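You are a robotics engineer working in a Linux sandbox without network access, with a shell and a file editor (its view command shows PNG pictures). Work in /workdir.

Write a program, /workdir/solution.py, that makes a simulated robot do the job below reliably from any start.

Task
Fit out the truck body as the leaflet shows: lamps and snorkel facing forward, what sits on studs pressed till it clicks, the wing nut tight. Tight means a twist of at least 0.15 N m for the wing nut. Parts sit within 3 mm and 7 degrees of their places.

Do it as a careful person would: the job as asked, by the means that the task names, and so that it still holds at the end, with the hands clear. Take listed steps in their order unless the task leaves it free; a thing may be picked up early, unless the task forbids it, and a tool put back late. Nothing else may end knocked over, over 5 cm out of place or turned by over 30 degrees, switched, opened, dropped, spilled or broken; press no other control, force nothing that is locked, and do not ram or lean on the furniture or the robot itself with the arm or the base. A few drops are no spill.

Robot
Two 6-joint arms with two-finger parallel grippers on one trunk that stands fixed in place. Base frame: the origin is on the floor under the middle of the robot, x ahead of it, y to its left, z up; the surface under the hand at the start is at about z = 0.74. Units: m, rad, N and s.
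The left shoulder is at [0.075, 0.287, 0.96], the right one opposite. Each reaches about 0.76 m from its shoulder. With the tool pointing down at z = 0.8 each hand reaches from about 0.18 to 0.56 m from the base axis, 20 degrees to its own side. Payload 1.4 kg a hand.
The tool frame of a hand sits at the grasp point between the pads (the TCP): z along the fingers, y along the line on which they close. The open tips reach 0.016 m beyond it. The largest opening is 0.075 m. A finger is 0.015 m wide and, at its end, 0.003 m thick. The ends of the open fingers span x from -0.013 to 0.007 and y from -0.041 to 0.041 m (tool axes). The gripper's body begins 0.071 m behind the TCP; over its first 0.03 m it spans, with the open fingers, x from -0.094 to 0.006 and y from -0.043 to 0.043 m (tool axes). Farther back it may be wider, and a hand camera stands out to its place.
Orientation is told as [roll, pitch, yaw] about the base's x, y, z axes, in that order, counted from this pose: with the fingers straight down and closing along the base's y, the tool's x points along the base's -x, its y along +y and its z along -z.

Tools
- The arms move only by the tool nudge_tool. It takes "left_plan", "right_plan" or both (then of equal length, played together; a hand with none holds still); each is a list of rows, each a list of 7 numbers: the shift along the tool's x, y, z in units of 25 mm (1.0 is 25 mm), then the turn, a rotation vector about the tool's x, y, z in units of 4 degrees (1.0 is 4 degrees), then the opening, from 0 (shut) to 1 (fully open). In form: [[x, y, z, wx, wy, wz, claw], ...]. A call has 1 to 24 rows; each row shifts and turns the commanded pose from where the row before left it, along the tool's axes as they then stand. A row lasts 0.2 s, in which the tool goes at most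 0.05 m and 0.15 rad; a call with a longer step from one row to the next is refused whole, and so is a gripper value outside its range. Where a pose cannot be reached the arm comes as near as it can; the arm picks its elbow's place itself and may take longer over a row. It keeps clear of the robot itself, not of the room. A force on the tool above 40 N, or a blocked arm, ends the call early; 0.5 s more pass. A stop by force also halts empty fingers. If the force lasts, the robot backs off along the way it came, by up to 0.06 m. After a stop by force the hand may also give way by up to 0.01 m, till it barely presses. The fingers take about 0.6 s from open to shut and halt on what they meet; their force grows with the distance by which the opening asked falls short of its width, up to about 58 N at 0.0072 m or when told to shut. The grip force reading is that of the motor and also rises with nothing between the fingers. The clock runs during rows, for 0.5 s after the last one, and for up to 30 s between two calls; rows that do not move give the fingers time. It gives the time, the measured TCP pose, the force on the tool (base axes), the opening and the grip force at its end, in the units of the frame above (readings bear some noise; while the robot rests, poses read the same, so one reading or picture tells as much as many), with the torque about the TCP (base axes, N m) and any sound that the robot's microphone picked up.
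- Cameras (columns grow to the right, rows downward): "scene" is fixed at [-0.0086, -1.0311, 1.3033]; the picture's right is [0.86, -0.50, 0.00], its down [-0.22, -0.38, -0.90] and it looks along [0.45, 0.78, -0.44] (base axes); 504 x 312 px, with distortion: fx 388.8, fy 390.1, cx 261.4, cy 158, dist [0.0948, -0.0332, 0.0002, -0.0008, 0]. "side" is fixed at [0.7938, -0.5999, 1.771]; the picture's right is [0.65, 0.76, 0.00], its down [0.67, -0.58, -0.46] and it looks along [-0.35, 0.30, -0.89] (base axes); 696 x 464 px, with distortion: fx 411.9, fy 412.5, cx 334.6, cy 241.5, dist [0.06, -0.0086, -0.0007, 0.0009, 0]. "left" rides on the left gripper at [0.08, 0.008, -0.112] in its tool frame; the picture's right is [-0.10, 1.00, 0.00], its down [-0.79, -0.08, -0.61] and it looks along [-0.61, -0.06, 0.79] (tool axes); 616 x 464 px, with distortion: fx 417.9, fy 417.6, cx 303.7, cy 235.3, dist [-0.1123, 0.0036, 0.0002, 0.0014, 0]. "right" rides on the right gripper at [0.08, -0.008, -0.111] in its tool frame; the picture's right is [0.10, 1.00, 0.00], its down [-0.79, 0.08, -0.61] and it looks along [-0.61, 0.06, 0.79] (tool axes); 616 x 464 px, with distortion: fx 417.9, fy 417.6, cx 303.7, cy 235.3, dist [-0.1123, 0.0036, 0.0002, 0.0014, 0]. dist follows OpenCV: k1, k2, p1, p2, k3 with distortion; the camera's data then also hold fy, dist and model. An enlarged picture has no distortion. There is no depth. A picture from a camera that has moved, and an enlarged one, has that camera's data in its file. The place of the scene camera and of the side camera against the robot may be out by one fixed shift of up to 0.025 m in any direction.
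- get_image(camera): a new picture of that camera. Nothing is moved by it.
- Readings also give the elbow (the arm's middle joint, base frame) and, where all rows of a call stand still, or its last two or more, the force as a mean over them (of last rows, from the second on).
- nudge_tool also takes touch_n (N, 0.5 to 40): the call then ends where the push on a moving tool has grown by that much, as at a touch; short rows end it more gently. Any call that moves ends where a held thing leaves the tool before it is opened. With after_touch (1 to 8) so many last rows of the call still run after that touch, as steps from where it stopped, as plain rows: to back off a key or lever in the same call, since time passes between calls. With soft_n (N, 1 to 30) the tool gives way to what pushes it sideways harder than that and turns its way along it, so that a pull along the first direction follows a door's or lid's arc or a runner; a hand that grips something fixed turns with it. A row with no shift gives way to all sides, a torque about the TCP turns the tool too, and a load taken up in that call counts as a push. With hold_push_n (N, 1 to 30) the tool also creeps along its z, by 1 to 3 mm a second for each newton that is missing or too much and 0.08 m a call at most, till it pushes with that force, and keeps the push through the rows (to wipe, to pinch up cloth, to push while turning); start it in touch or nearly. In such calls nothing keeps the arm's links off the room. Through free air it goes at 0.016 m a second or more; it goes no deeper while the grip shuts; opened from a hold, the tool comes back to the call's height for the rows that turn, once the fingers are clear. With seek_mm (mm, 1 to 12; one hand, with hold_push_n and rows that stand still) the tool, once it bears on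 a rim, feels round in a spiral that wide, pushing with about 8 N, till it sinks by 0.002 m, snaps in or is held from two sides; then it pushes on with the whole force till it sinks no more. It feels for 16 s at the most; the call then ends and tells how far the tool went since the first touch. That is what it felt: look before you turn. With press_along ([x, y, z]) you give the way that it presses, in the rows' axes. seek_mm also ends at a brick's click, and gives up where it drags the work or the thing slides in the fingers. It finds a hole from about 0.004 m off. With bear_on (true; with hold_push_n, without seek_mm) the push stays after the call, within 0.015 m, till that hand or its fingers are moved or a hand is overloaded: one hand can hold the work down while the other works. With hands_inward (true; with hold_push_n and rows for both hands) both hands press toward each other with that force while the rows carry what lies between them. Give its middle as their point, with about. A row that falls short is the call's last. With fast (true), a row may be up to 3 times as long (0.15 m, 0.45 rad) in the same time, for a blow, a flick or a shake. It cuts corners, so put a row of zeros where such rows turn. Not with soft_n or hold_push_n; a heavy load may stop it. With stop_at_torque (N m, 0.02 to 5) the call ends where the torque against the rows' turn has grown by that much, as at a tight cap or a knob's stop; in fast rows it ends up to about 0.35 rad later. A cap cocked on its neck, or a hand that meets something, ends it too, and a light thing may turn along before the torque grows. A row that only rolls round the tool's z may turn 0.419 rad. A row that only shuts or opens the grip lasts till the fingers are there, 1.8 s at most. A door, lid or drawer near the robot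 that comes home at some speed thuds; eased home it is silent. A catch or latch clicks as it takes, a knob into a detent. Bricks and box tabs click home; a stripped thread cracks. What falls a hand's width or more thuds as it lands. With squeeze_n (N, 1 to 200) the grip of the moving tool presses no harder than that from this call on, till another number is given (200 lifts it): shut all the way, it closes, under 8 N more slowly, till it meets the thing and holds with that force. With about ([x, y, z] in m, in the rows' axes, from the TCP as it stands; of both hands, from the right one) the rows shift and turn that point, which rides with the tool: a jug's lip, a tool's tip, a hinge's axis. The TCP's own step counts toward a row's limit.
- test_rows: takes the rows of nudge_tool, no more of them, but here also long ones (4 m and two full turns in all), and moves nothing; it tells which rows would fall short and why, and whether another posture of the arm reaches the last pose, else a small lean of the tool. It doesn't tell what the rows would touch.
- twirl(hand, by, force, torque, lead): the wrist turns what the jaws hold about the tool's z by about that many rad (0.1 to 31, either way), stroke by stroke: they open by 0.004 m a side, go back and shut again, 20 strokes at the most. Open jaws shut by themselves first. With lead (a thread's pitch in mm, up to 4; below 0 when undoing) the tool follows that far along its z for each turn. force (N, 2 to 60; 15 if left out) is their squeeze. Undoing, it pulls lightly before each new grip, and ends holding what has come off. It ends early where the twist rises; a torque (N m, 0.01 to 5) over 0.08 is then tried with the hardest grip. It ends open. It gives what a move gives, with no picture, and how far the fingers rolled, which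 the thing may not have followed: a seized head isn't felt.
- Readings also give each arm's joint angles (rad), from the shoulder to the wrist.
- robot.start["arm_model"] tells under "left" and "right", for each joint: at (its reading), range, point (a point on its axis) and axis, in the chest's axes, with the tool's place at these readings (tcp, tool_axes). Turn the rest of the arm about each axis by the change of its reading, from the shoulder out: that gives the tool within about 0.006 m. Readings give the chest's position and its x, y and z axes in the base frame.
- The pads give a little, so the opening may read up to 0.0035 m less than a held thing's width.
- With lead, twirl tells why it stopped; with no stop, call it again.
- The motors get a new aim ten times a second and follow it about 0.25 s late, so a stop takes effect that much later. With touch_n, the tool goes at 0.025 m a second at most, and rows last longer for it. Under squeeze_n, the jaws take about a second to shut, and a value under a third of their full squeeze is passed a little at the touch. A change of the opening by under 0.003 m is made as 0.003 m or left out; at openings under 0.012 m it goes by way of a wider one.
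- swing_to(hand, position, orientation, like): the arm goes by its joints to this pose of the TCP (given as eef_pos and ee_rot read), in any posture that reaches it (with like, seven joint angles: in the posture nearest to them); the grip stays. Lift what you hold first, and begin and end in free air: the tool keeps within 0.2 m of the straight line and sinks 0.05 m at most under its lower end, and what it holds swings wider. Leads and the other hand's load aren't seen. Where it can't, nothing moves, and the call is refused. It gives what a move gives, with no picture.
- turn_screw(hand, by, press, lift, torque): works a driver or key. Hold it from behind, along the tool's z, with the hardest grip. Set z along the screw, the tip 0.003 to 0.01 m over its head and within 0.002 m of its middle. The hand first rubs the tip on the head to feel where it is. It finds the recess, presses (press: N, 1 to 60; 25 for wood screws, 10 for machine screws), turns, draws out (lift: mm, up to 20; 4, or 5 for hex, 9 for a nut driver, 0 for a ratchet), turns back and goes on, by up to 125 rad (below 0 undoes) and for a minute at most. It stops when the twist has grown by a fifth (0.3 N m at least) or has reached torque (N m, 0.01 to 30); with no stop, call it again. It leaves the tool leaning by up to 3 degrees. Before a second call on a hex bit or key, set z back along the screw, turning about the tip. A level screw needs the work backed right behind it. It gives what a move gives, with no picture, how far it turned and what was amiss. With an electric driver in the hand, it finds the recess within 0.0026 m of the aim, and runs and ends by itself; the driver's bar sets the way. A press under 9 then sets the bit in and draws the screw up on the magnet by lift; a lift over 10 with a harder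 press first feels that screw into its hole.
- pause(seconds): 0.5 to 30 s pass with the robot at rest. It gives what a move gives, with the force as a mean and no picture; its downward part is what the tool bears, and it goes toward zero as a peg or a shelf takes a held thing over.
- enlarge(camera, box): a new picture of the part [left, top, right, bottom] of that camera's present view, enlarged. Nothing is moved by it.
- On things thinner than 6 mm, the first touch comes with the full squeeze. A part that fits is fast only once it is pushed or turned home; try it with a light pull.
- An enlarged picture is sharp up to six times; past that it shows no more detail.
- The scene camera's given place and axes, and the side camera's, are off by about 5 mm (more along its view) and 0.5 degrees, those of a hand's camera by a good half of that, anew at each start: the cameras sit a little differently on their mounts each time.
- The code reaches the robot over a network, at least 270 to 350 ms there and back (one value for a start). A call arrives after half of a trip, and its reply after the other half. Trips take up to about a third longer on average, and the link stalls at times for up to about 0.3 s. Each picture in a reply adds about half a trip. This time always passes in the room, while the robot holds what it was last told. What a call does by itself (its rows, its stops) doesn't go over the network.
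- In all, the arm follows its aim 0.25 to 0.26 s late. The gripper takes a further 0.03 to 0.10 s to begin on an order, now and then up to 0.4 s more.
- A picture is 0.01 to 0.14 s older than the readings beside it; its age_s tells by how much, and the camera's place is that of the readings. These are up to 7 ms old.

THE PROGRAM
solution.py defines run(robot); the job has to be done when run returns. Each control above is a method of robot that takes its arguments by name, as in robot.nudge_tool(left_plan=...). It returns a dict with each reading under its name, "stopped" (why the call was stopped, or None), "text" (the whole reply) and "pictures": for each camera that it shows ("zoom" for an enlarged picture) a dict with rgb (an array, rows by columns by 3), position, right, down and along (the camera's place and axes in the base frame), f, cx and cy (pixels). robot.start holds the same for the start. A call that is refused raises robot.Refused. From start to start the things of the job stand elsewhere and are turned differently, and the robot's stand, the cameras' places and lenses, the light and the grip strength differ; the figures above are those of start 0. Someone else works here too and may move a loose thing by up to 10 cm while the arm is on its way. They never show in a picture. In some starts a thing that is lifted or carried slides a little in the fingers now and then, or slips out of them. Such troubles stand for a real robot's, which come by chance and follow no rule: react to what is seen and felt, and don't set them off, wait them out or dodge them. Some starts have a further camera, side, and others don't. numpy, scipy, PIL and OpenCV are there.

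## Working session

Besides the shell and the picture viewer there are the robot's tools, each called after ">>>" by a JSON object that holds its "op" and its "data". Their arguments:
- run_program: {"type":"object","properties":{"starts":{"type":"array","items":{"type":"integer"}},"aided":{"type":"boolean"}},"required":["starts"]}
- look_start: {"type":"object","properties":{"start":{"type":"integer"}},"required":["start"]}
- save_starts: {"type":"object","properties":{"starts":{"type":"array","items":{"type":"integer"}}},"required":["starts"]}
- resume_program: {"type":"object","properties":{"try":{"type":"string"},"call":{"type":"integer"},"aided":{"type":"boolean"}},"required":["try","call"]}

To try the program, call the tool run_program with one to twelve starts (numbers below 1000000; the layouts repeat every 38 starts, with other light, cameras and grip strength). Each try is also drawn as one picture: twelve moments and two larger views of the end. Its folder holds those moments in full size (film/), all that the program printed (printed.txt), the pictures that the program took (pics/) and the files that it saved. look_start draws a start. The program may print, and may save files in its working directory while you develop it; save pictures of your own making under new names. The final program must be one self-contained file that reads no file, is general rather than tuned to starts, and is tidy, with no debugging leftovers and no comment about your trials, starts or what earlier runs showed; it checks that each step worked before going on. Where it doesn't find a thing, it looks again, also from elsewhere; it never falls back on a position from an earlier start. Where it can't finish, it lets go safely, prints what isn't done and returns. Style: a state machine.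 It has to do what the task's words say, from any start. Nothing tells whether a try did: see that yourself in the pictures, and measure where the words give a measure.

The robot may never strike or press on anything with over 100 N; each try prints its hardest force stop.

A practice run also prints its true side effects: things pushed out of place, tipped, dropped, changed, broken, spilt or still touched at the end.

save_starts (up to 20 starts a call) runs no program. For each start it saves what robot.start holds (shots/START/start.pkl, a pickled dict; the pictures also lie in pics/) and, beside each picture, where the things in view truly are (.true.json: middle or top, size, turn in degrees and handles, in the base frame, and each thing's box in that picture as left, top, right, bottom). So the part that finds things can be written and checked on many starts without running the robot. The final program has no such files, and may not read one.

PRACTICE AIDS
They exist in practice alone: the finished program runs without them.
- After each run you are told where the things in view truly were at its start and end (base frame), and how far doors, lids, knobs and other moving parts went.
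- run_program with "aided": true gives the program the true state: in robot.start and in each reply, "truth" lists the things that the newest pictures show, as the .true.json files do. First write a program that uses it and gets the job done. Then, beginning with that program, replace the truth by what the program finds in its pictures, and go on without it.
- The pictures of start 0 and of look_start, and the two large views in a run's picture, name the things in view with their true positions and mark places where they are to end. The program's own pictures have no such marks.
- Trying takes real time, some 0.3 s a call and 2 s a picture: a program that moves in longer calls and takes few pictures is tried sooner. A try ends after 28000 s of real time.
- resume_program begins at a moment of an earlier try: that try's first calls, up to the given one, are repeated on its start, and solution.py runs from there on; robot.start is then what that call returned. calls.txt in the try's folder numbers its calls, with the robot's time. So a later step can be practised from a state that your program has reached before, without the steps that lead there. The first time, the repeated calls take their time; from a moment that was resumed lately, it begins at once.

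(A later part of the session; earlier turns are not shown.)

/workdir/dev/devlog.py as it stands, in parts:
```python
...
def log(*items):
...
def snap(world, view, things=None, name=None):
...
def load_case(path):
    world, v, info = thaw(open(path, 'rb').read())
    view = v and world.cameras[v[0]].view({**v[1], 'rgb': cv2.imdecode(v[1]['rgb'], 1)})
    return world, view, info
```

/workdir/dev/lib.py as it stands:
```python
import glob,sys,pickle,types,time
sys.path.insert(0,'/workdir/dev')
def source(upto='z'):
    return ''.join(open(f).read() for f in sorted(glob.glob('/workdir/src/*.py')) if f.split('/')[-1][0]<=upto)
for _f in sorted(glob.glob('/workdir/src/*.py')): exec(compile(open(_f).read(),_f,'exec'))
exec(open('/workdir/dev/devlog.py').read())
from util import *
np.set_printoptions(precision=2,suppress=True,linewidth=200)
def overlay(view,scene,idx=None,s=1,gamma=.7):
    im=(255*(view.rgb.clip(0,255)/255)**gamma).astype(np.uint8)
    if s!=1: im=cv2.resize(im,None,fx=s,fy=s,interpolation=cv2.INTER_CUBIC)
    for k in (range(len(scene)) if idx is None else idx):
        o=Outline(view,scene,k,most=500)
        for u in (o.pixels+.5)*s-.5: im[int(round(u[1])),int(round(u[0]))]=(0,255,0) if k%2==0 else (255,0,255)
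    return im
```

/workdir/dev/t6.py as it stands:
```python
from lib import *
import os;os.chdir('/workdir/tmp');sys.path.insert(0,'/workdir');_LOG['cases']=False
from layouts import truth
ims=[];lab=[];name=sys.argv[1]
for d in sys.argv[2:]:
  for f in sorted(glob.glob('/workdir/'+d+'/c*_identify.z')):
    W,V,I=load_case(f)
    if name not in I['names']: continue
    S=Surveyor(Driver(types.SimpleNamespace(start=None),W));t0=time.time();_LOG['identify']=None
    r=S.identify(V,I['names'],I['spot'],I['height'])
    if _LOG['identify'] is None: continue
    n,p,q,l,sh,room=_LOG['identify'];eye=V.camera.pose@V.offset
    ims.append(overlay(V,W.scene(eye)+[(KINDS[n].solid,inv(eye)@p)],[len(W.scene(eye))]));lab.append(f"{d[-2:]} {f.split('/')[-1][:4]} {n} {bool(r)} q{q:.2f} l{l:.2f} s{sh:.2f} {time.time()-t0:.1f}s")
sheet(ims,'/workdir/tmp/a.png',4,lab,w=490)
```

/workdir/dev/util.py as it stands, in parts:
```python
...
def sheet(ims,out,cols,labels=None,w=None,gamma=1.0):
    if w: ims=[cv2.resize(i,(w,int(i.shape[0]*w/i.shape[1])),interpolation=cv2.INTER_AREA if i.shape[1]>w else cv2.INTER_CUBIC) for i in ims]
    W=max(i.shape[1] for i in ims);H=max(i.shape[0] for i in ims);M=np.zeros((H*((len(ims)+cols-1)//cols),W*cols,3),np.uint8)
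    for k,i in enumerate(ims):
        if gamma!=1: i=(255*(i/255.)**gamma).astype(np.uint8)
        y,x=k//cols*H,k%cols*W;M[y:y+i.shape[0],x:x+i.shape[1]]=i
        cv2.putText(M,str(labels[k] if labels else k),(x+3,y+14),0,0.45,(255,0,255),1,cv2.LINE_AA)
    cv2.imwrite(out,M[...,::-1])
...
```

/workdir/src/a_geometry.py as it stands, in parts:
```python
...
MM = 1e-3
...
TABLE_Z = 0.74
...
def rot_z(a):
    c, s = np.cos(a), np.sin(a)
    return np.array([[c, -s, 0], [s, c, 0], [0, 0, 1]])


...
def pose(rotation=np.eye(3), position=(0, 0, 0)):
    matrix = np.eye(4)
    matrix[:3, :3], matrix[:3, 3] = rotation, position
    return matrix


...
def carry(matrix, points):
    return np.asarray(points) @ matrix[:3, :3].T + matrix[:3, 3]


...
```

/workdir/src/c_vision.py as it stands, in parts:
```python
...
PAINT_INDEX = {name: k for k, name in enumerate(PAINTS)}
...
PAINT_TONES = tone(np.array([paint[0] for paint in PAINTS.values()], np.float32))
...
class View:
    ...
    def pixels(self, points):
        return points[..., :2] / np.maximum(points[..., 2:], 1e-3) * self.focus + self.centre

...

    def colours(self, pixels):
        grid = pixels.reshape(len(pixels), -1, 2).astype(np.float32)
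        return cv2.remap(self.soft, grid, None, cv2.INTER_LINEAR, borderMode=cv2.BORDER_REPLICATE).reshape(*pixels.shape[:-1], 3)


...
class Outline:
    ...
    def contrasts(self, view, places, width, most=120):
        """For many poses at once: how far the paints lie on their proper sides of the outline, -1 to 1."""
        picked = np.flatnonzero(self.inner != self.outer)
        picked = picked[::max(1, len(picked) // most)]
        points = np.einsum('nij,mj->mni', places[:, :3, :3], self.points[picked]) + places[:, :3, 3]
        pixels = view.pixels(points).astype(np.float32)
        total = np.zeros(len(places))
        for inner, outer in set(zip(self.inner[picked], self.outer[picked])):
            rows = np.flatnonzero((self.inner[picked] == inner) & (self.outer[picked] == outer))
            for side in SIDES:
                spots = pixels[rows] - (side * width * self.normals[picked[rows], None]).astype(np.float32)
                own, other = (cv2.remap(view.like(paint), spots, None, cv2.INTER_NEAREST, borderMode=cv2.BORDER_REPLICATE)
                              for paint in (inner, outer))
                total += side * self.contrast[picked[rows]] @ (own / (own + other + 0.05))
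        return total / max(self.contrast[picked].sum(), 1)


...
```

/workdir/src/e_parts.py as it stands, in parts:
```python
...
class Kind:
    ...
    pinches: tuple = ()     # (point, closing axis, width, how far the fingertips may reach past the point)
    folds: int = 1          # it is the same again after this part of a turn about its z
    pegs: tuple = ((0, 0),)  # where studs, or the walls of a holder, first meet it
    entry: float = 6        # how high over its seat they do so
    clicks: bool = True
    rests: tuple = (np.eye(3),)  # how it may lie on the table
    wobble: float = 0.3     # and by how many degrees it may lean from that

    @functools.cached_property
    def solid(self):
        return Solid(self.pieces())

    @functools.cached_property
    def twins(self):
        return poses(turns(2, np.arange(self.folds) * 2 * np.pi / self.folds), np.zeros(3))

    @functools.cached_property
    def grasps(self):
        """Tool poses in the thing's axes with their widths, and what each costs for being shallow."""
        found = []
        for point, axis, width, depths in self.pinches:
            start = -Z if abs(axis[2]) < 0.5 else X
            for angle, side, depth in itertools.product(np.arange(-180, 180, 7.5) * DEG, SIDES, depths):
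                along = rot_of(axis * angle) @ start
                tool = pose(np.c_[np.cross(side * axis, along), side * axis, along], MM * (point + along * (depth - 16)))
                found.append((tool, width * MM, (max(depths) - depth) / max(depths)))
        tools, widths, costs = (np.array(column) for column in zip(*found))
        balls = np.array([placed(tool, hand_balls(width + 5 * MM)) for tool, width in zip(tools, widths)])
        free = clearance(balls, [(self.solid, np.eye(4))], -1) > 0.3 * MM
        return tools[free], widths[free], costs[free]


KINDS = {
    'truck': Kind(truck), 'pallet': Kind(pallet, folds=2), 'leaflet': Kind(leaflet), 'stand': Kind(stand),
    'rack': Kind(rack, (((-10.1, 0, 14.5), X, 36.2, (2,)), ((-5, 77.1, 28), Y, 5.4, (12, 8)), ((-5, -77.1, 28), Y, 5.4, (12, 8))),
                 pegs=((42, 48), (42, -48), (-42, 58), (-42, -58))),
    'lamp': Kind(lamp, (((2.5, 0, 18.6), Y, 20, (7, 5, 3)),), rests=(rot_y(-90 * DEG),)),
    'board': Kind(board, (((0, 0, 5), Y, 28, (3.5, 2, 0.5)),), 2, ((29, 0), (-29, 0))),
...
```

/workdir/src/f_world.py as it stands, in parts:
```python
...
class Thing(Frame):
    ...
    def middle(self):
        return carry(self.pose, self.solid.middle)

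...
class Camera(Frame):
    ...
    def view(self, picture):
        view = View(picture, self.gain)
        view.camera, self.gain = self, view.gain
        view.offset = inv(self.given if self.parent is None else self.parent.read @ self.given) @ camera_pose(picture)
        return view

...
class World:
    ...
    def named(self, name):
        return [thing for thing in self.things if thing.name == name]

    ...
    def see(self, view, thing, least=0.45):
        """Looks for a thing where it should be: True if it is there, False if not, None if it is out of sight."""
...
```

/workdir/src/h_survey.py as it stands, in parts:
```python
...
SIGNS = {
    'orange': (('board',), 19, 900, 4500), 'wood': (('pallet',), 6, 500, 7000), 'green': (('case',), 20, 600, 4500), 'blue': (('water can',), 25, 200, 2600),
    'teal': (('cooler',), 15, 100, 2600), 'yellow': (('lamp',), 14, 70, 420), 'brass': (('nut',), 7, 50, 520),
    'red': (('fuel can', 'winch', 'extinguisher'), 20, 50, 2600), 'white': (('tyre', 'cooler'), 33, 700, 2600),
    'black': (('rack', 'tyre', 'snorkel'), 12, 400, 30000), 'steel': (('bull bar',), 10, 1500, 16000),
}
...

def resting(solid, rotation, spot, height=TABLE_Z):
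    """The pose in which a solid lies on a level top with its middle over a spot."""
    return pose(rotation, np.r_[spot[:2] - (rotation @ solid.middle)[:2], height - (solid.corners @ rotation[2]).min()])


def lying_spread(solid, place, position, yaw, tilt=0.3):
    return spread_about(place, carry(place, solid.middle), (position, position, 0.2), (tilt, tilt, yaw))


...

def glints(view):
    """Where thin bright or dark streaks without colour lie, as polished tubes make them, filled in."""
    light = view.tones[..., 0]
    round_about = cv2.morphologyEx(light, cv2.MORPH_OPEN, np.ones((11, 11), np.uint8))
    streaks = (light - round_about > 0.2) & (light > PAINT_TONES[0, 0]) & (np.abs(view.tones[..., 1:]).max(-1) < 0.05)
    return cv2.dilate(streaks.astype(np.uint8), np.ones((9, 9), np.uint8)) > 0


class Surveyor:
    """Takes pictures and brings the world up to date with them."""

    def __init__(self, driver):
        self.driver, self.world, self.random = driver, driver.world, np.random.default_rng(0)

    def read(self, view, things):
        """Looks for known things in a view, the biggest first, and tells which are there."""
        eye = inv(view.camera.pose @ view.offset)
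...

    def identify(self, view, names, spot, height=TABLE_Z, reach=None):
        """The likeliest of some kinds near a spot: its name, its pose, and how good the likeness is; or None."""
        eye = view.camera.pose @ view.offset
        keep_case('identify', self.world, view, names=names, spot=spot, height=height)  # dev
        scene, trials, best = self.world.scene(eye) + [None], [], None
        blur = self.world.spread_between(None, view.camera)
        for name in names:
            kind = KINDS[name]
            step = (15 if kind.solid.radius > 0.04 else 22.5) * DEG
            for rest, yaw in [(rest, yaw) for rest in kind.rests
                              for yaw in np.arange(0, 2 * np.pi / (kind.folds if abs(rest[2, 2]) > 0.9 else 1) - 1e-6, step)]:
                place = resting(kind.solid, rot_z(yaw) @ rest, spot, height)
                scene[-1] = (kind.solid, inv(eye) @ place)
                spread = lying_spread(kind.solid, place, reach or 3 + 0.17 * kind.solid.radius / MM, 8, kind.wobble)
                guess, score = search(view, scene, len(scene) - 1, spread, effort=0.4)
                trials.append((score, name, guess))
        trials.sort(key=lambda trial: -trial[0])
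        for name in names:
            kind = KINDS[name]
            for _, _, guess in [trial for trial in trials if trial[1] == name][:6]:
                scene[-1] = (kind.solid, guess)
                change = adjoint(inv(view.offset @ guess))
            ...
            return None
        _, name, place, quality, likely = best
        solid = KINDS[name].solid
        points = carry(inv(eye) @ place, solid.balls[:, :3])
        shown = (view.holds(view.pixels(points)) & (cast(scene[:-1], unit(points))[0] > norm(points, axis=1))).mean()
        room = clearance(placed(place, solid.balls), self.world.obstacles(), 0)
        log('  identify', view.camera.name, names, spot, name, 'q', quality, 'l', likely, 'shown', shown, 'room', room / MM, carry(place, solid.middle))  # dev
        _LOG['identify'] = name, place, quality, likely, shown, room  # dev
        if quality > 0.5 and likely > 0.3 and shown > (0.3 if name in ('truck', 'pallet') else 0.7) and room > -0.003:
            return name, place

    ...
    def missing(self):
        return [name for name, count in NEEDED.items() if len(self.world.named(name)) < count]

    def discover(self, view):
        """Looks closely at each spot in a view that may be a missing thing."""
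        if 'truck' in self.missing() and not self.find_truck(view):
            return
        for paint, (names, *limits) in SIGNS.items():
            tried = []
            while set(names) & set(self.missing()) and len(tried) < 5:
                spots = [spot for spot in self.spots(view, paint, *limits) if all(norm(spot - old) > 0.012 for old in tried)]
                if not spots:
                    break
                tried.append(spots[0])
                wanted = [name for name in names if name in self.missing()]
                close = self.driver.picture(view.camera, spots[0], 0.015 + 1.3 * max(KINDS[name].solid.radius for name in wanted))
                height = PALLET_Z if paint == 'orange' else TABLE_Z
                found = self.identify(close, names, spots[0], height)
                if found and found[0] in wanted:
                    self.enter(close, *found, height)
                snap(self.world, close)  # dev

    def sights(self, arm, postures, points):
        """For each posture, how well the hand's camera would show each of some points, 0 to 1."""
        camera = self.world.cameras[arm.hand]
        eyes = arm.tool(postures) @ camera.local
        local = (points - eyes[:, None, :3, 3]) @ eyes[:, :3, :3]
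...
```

View /workdir/tmp/a.png

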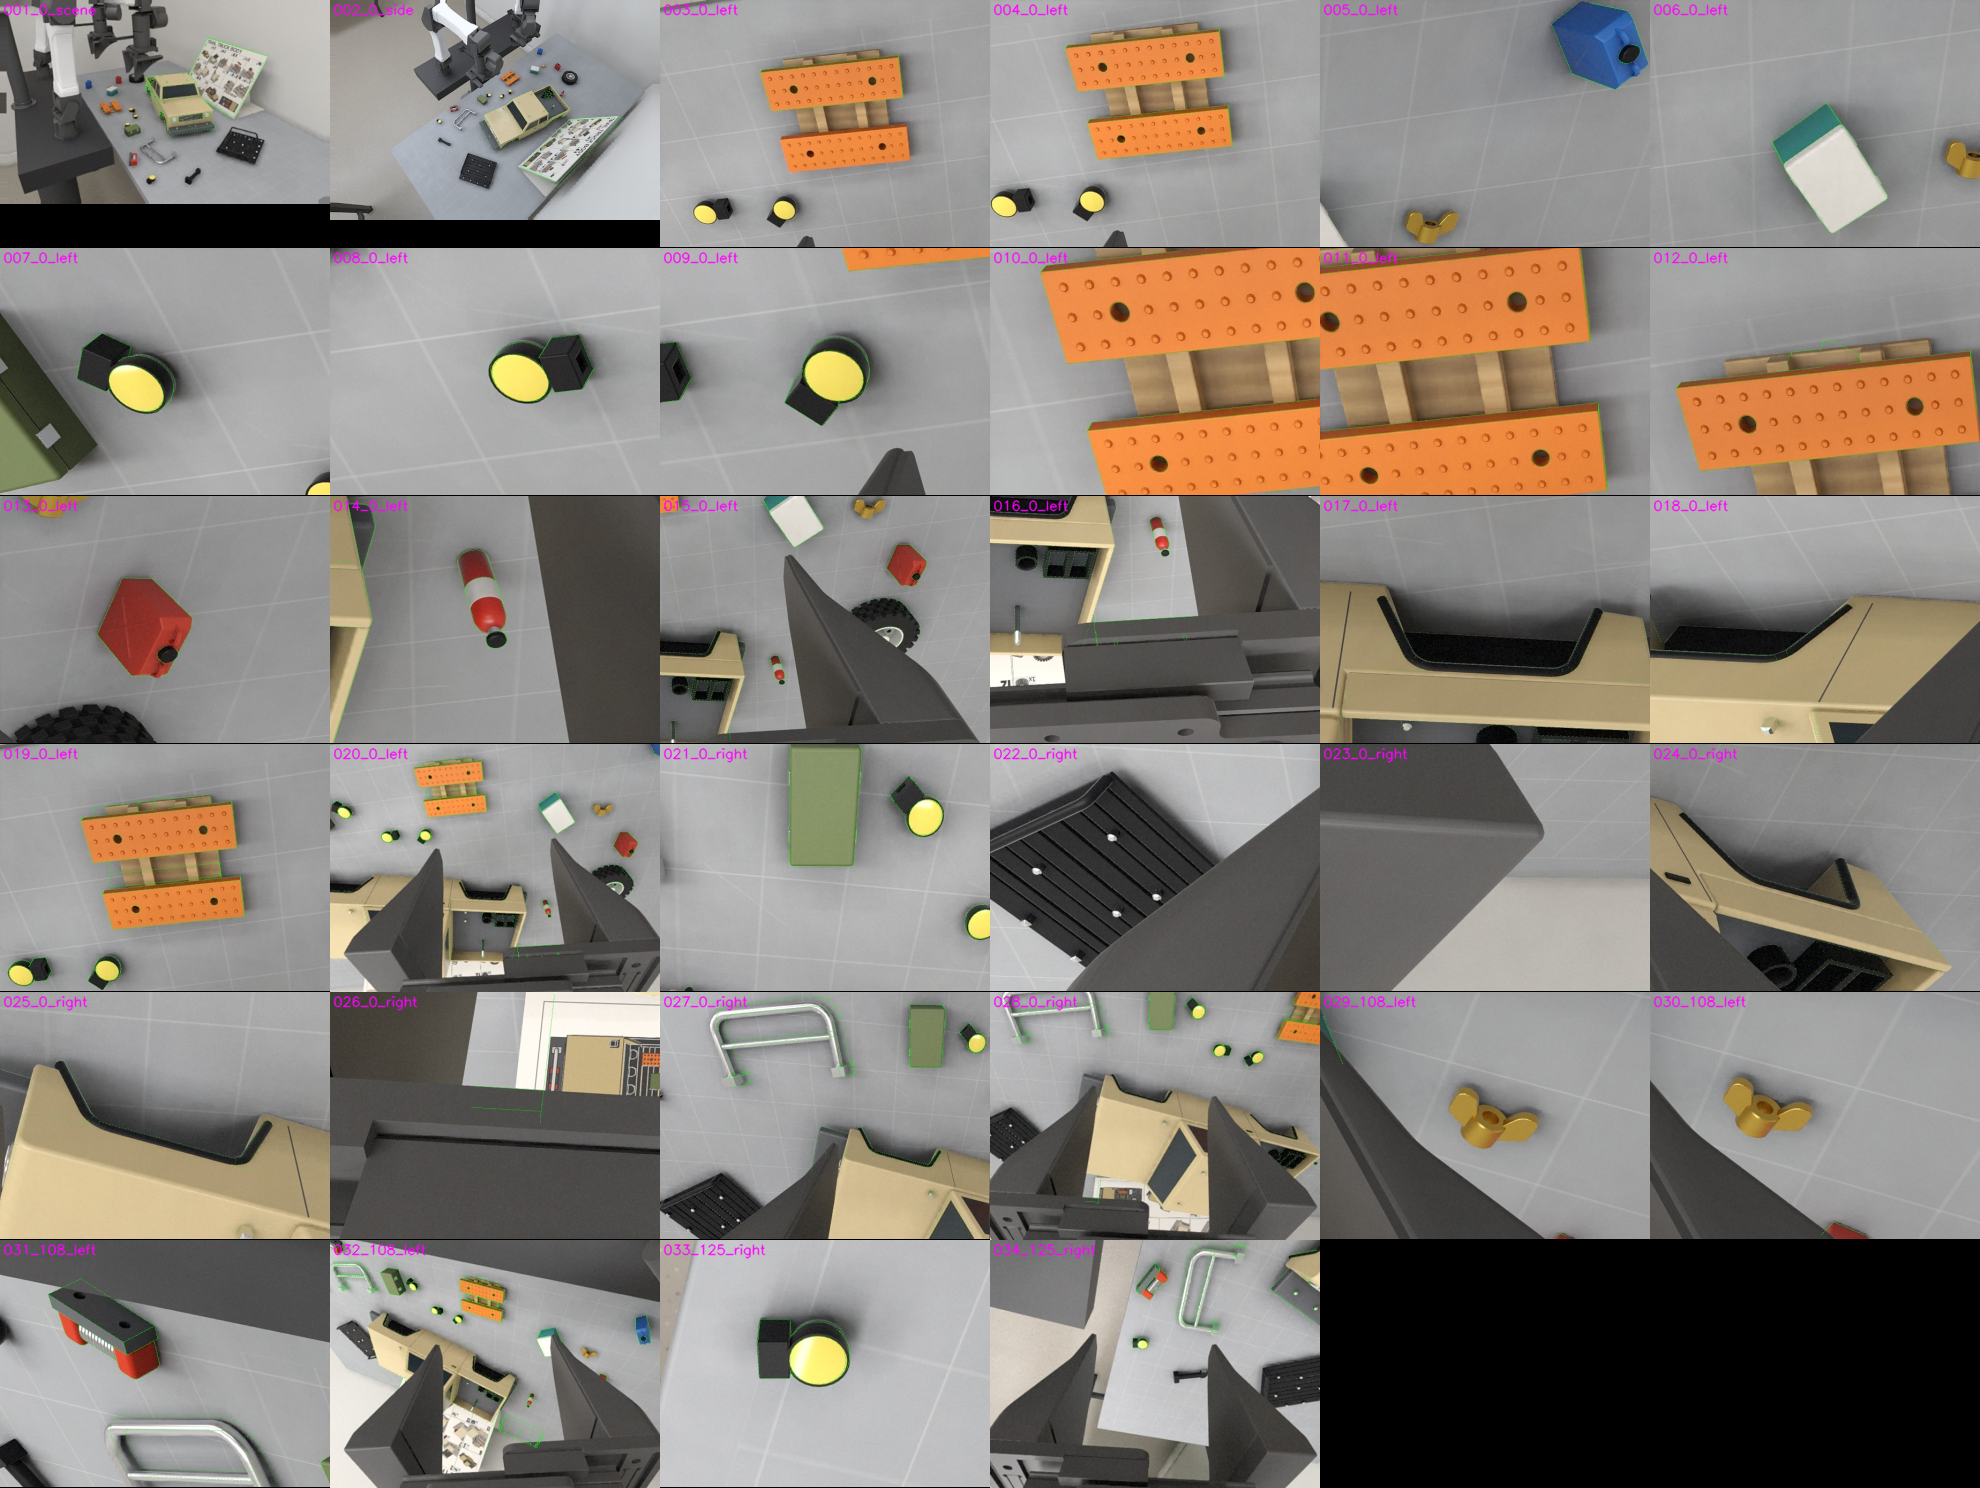

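```bash
cd /workdir; export OMP_NUM_THREADS=1; echo "LOG=_LOG" >> dev/lib.py; sed -i 's/_LOG/LOG/g' dev/t6.py; rm tmp/a.png; python dev/t6.py 'bull bar' runs/017_*
```

```text
(no output)
```

View /workdir/tmp/a.png

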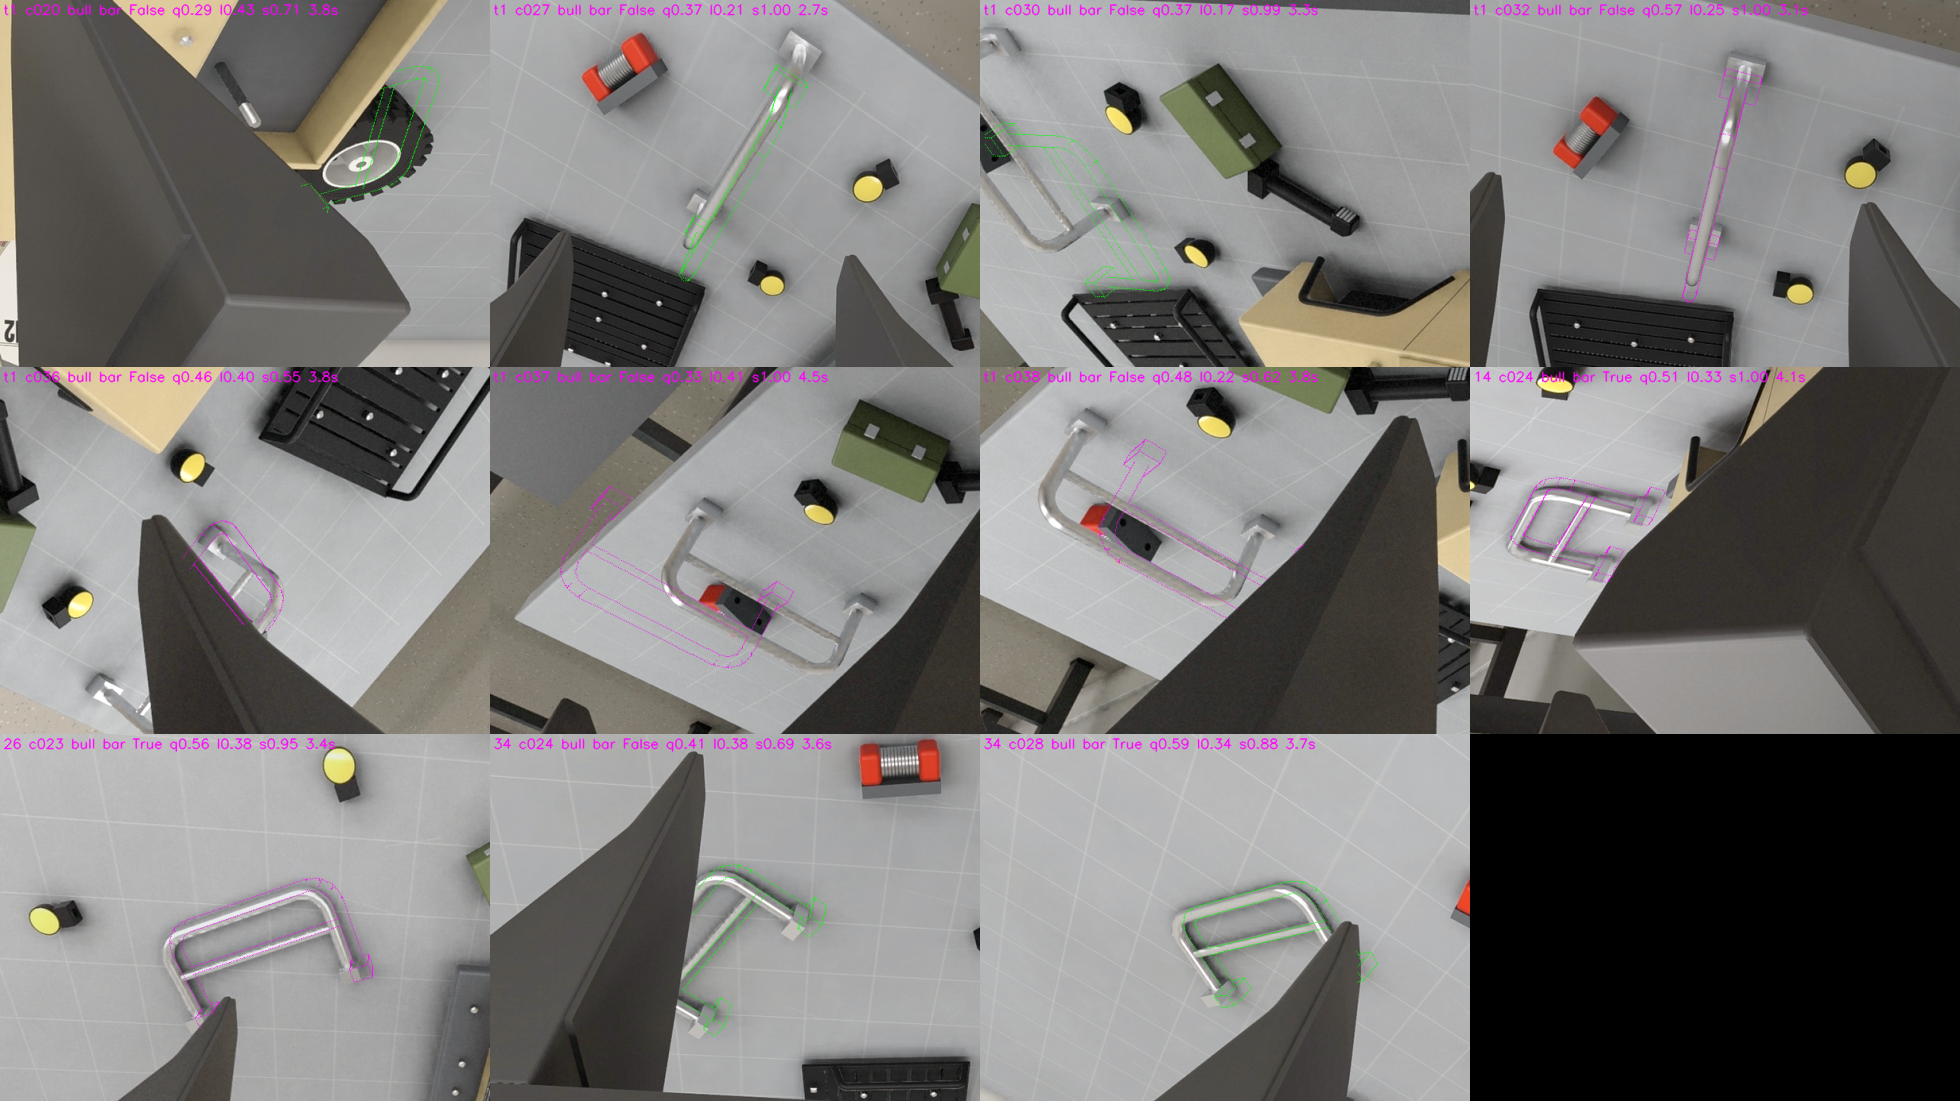

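```bash
cd /workdir; export OMP_NUM_THREADS=1; cat > tmp/t.py <<'E'
import sys;sys.path.insert(0,'/workdir/dev')
from lib import *
ims=[]
for d,c in((1,27),(1,37),(26,23),(34,28)):
    W,V,I=load_case(f'/workdir/runs/017_start{d}/c{c:03d}_identify.z')
    L=cv2.GaussianBlur(np.log(V.rgb+15),(0,0),1.0);L=L-cv2.GaussianBlur(L,(0,0),4)
    g=np.sqrt((cv2.Sobel(L,5,1,0)**2+cv2.Sobel(L,5,0,1)**2).mean(-1))/8
    print(np.percentile(g,[25,50,75,90]) *100)
    e=g**2/(g**2+.02**2)
    ims+=[V.rgb.clip(0,255).astype(np.uint8),np.repeat((e*255).astype(np.uint8)[...,None],3,2)]
sheet(ims,'/workdir/tmp/a.png',4,w=490)
E
rm tmp/a.png; python tmp/t.py
```

```text
[0.2  0.38 1.48 4.72]
[0.42 0.8  1.92 4.53]
[0.28 0.44 0.88 2.3 ]
[0.16 0.26 0.67 1.84]
```

View /workdir/tmp/a.png

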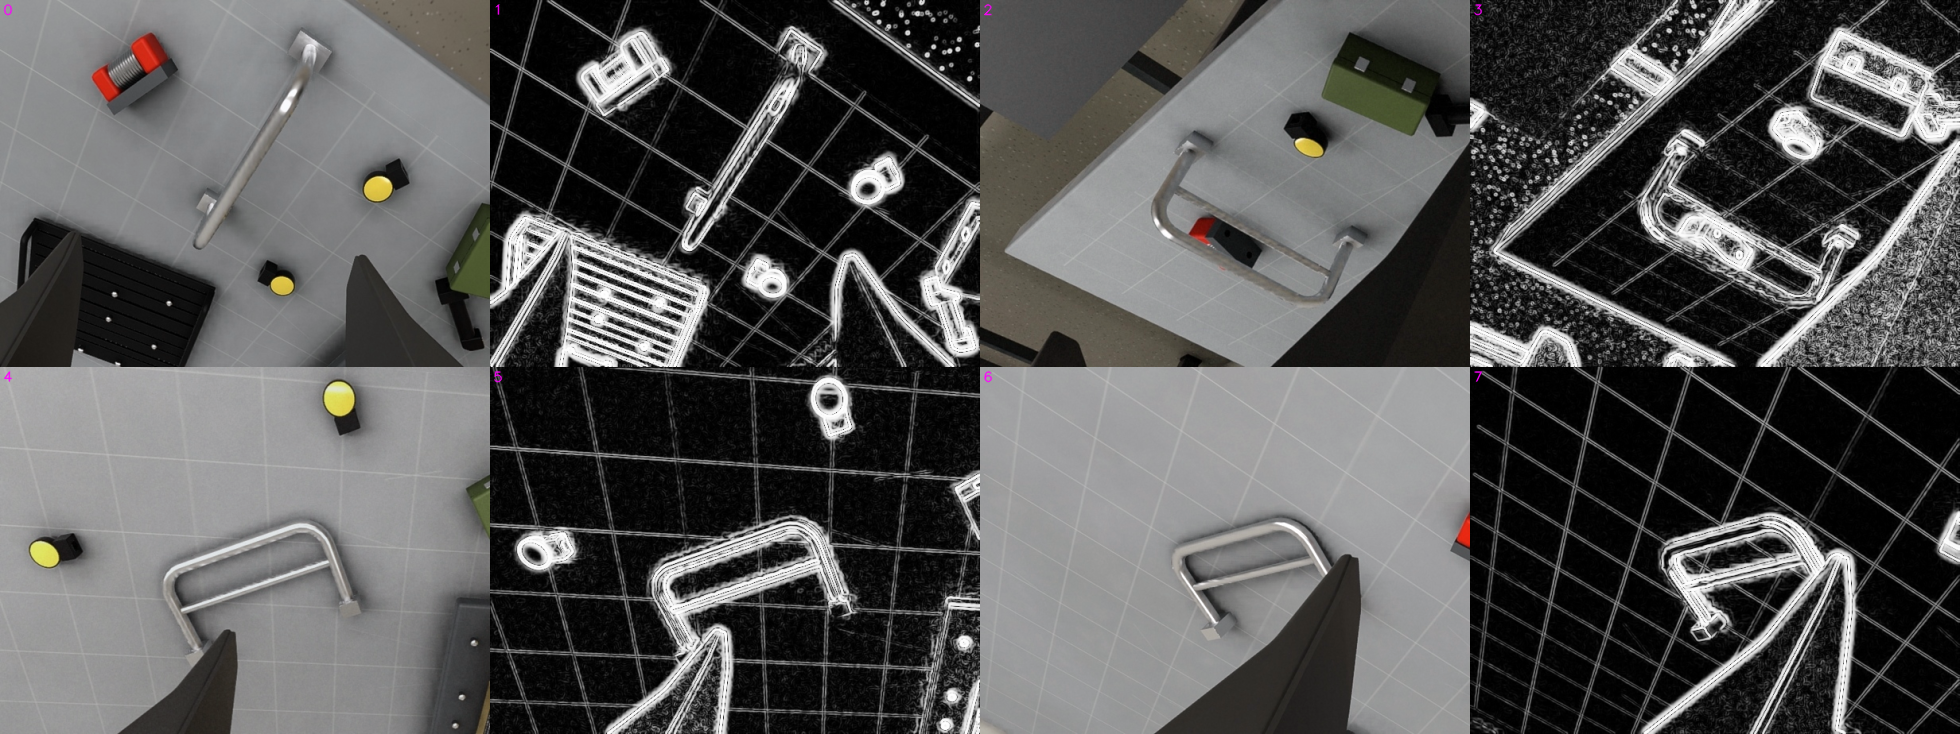

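```bash
cd /workdir; export OMP_NUM_THREADS=1; python - <<'E'
p='/workdir/src/c_vision.py';s=open(p).read()
s=s.replace("""    def colours(self, pixels):""",'''    @functools.cached_property
    def sharpness(self):
        """How sharply a light, colourless part of the picture changes in each of six directions, 0 to 1."""
        light = cv2.GaussianBlur(np.log(self.rgb + 15), (0, 0), 1.0)
        light -= cv2.GaussianBlur(light, (0, 0), 4)
        dx, dy = cv2.Sobel(light, cv2.CV_32F, 1, 0) / 8, cv2.Sobel(light, cv2.CV_32F, 0, 1) / 8
        xx, xy, yy = (dx * dx).mean(-1), (dx * dy).mean(-1), (dy * dy).mean(-1)
        pale = (self.tones[..., 0] > PAINT_TONES[0, 0] - 0.75) & (np.abs(self.tones[..., 1:]).max(-1) < 0.06)
        strength = cv2.erode(pale.astype(np.float32), np.ones((5, 5))) * (xx + yy) / (xx + yy + 0.025 ** 2)
        return [strength * (0.5 + ((xx - yy) / 2 * np.cos(a) + xy * np.sin(a)) / (xx + yy + 1e-9)).astype(np.float32) ** 2
                for a in np.arange(6) * np.pi / 3]

    def sharp(self, way, width):
        key = way, round(np.log(width) * 3)
        if key not in self.likes:
            self.likes[key] = cv2.GaussianBlur(self.sharpness[way], (0, 0), 0.7 * width) * (1 + 0.12 * width)
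        return self.likes[key]

    def colours(self, pixels):''')
s=s.replace("""        for inner, outer in set(zip(self.inner[picked], self.outer[picked])):
            rows = np.flatnonzero((self.inner[picked] == inner) & (self.outer[picked] == outer))
""","""        alike = (self.inner[picked] == PAINT_INDEX['steel']) & (self.contrast[picked] < 0.4)
        ways = np.round(np.arctan2(self.normals[picked, 1], self.normals[picked, 0]) * 6 / np.pi).astype(int) % 6
        for way in set(ways[alike]):
            rows = np.flatnonzero(alike & (ways == way))
            total += self.contrast[picked[rows]] @ cv2.remap(view.sharp(way, width), pixels[rows], None, cv2.INTER_NEAREST)
        for inner, outer in set(zip(self.inner[picked[~alike]], self.outer[picked[~alike]])):
            rows = np.flatnonzero((self.inner[picked] == inner) & (self.outer[picked] == outer))
""")
open(p,'w').write(s)
p='/workdir/src/h_survey.py';s=open(p).read()
a=s.index('def glints');b=s.index('class Surveyor')
s=s[:a]+'''def glints(view):
    """Where sharp streaks without colour lie, as polished tubes make them, filled in."""
    streaks = cv2.GaussianBlur(sum(view.sharpness), (0, 0), 2) > 1.0
    return cv2.dilate(streaks.astype(np.uint8), np.ones((7, 7), np.uint8)) > 0


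'''+s[b:]
s=s.replace("""                place = resting(kind.solid, rot_z(yaw) @ rest, spot, height)
""","""                middle = carry(resting(kind.solid, rest, spot, height), kind.solid.middle)
                along_ray = spot + (spot - eye[:3, 3]) * (middle[2] - spot[2]) / (spot[2] - eye[2, 3])
                place = resting(kind.solid, rot_z(yaw) @ rest, along_ray, height)
""")
s=s.replace("reach or 3 + 0.17 * kind.solid.radius / MM, 8","3 + (0.3 if name == 'bull bar' else 0.17) * kind.solid.radius / MM, 8").replace("height=TABLE_Z, reach=None)","height=TABLE_Z)")
s=s.replace("if quality > 0.5 and likely > 0.3 and","if quality > (0.45 if name == 'truck' else 0.58) and likely > 0 and")
s=s.replace("'wood': (('pallet',), 6, 500, 7000), ","").replace("'steel': (('bull bar',), 10, 1500, 16000)","'steel': (('bull bar',), 20, 1000, 16000)")
s=s.replace("""                snap(self.world, close)  # dev
""","""                snap(self.world, close)  # dev
        boards = self.world.named('board')
        if 'pallet' in self.missing() and len(boards) == 2:
            place = pose(boards[0].pose[:3, :3], np.r_[(boards[0].middle + boards[1].middle)[:2] / 2, TABLE_Z])
            self.world.see(view, Thing(self.world, 'pallet', place, lying_spread(KINDS['pallet'].solid, place, 4, 2, 0.03)))
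""").replace("(0.3 if name in ('truck', 'pallet') else 0.7)","(0.3 if name == 'truck' else 0.7)")
open(p,'w').write(s)
E
rm tmp/a.png; python dev/t6.py 'bull bar' runs/017_*
```

```text
(no output)
```

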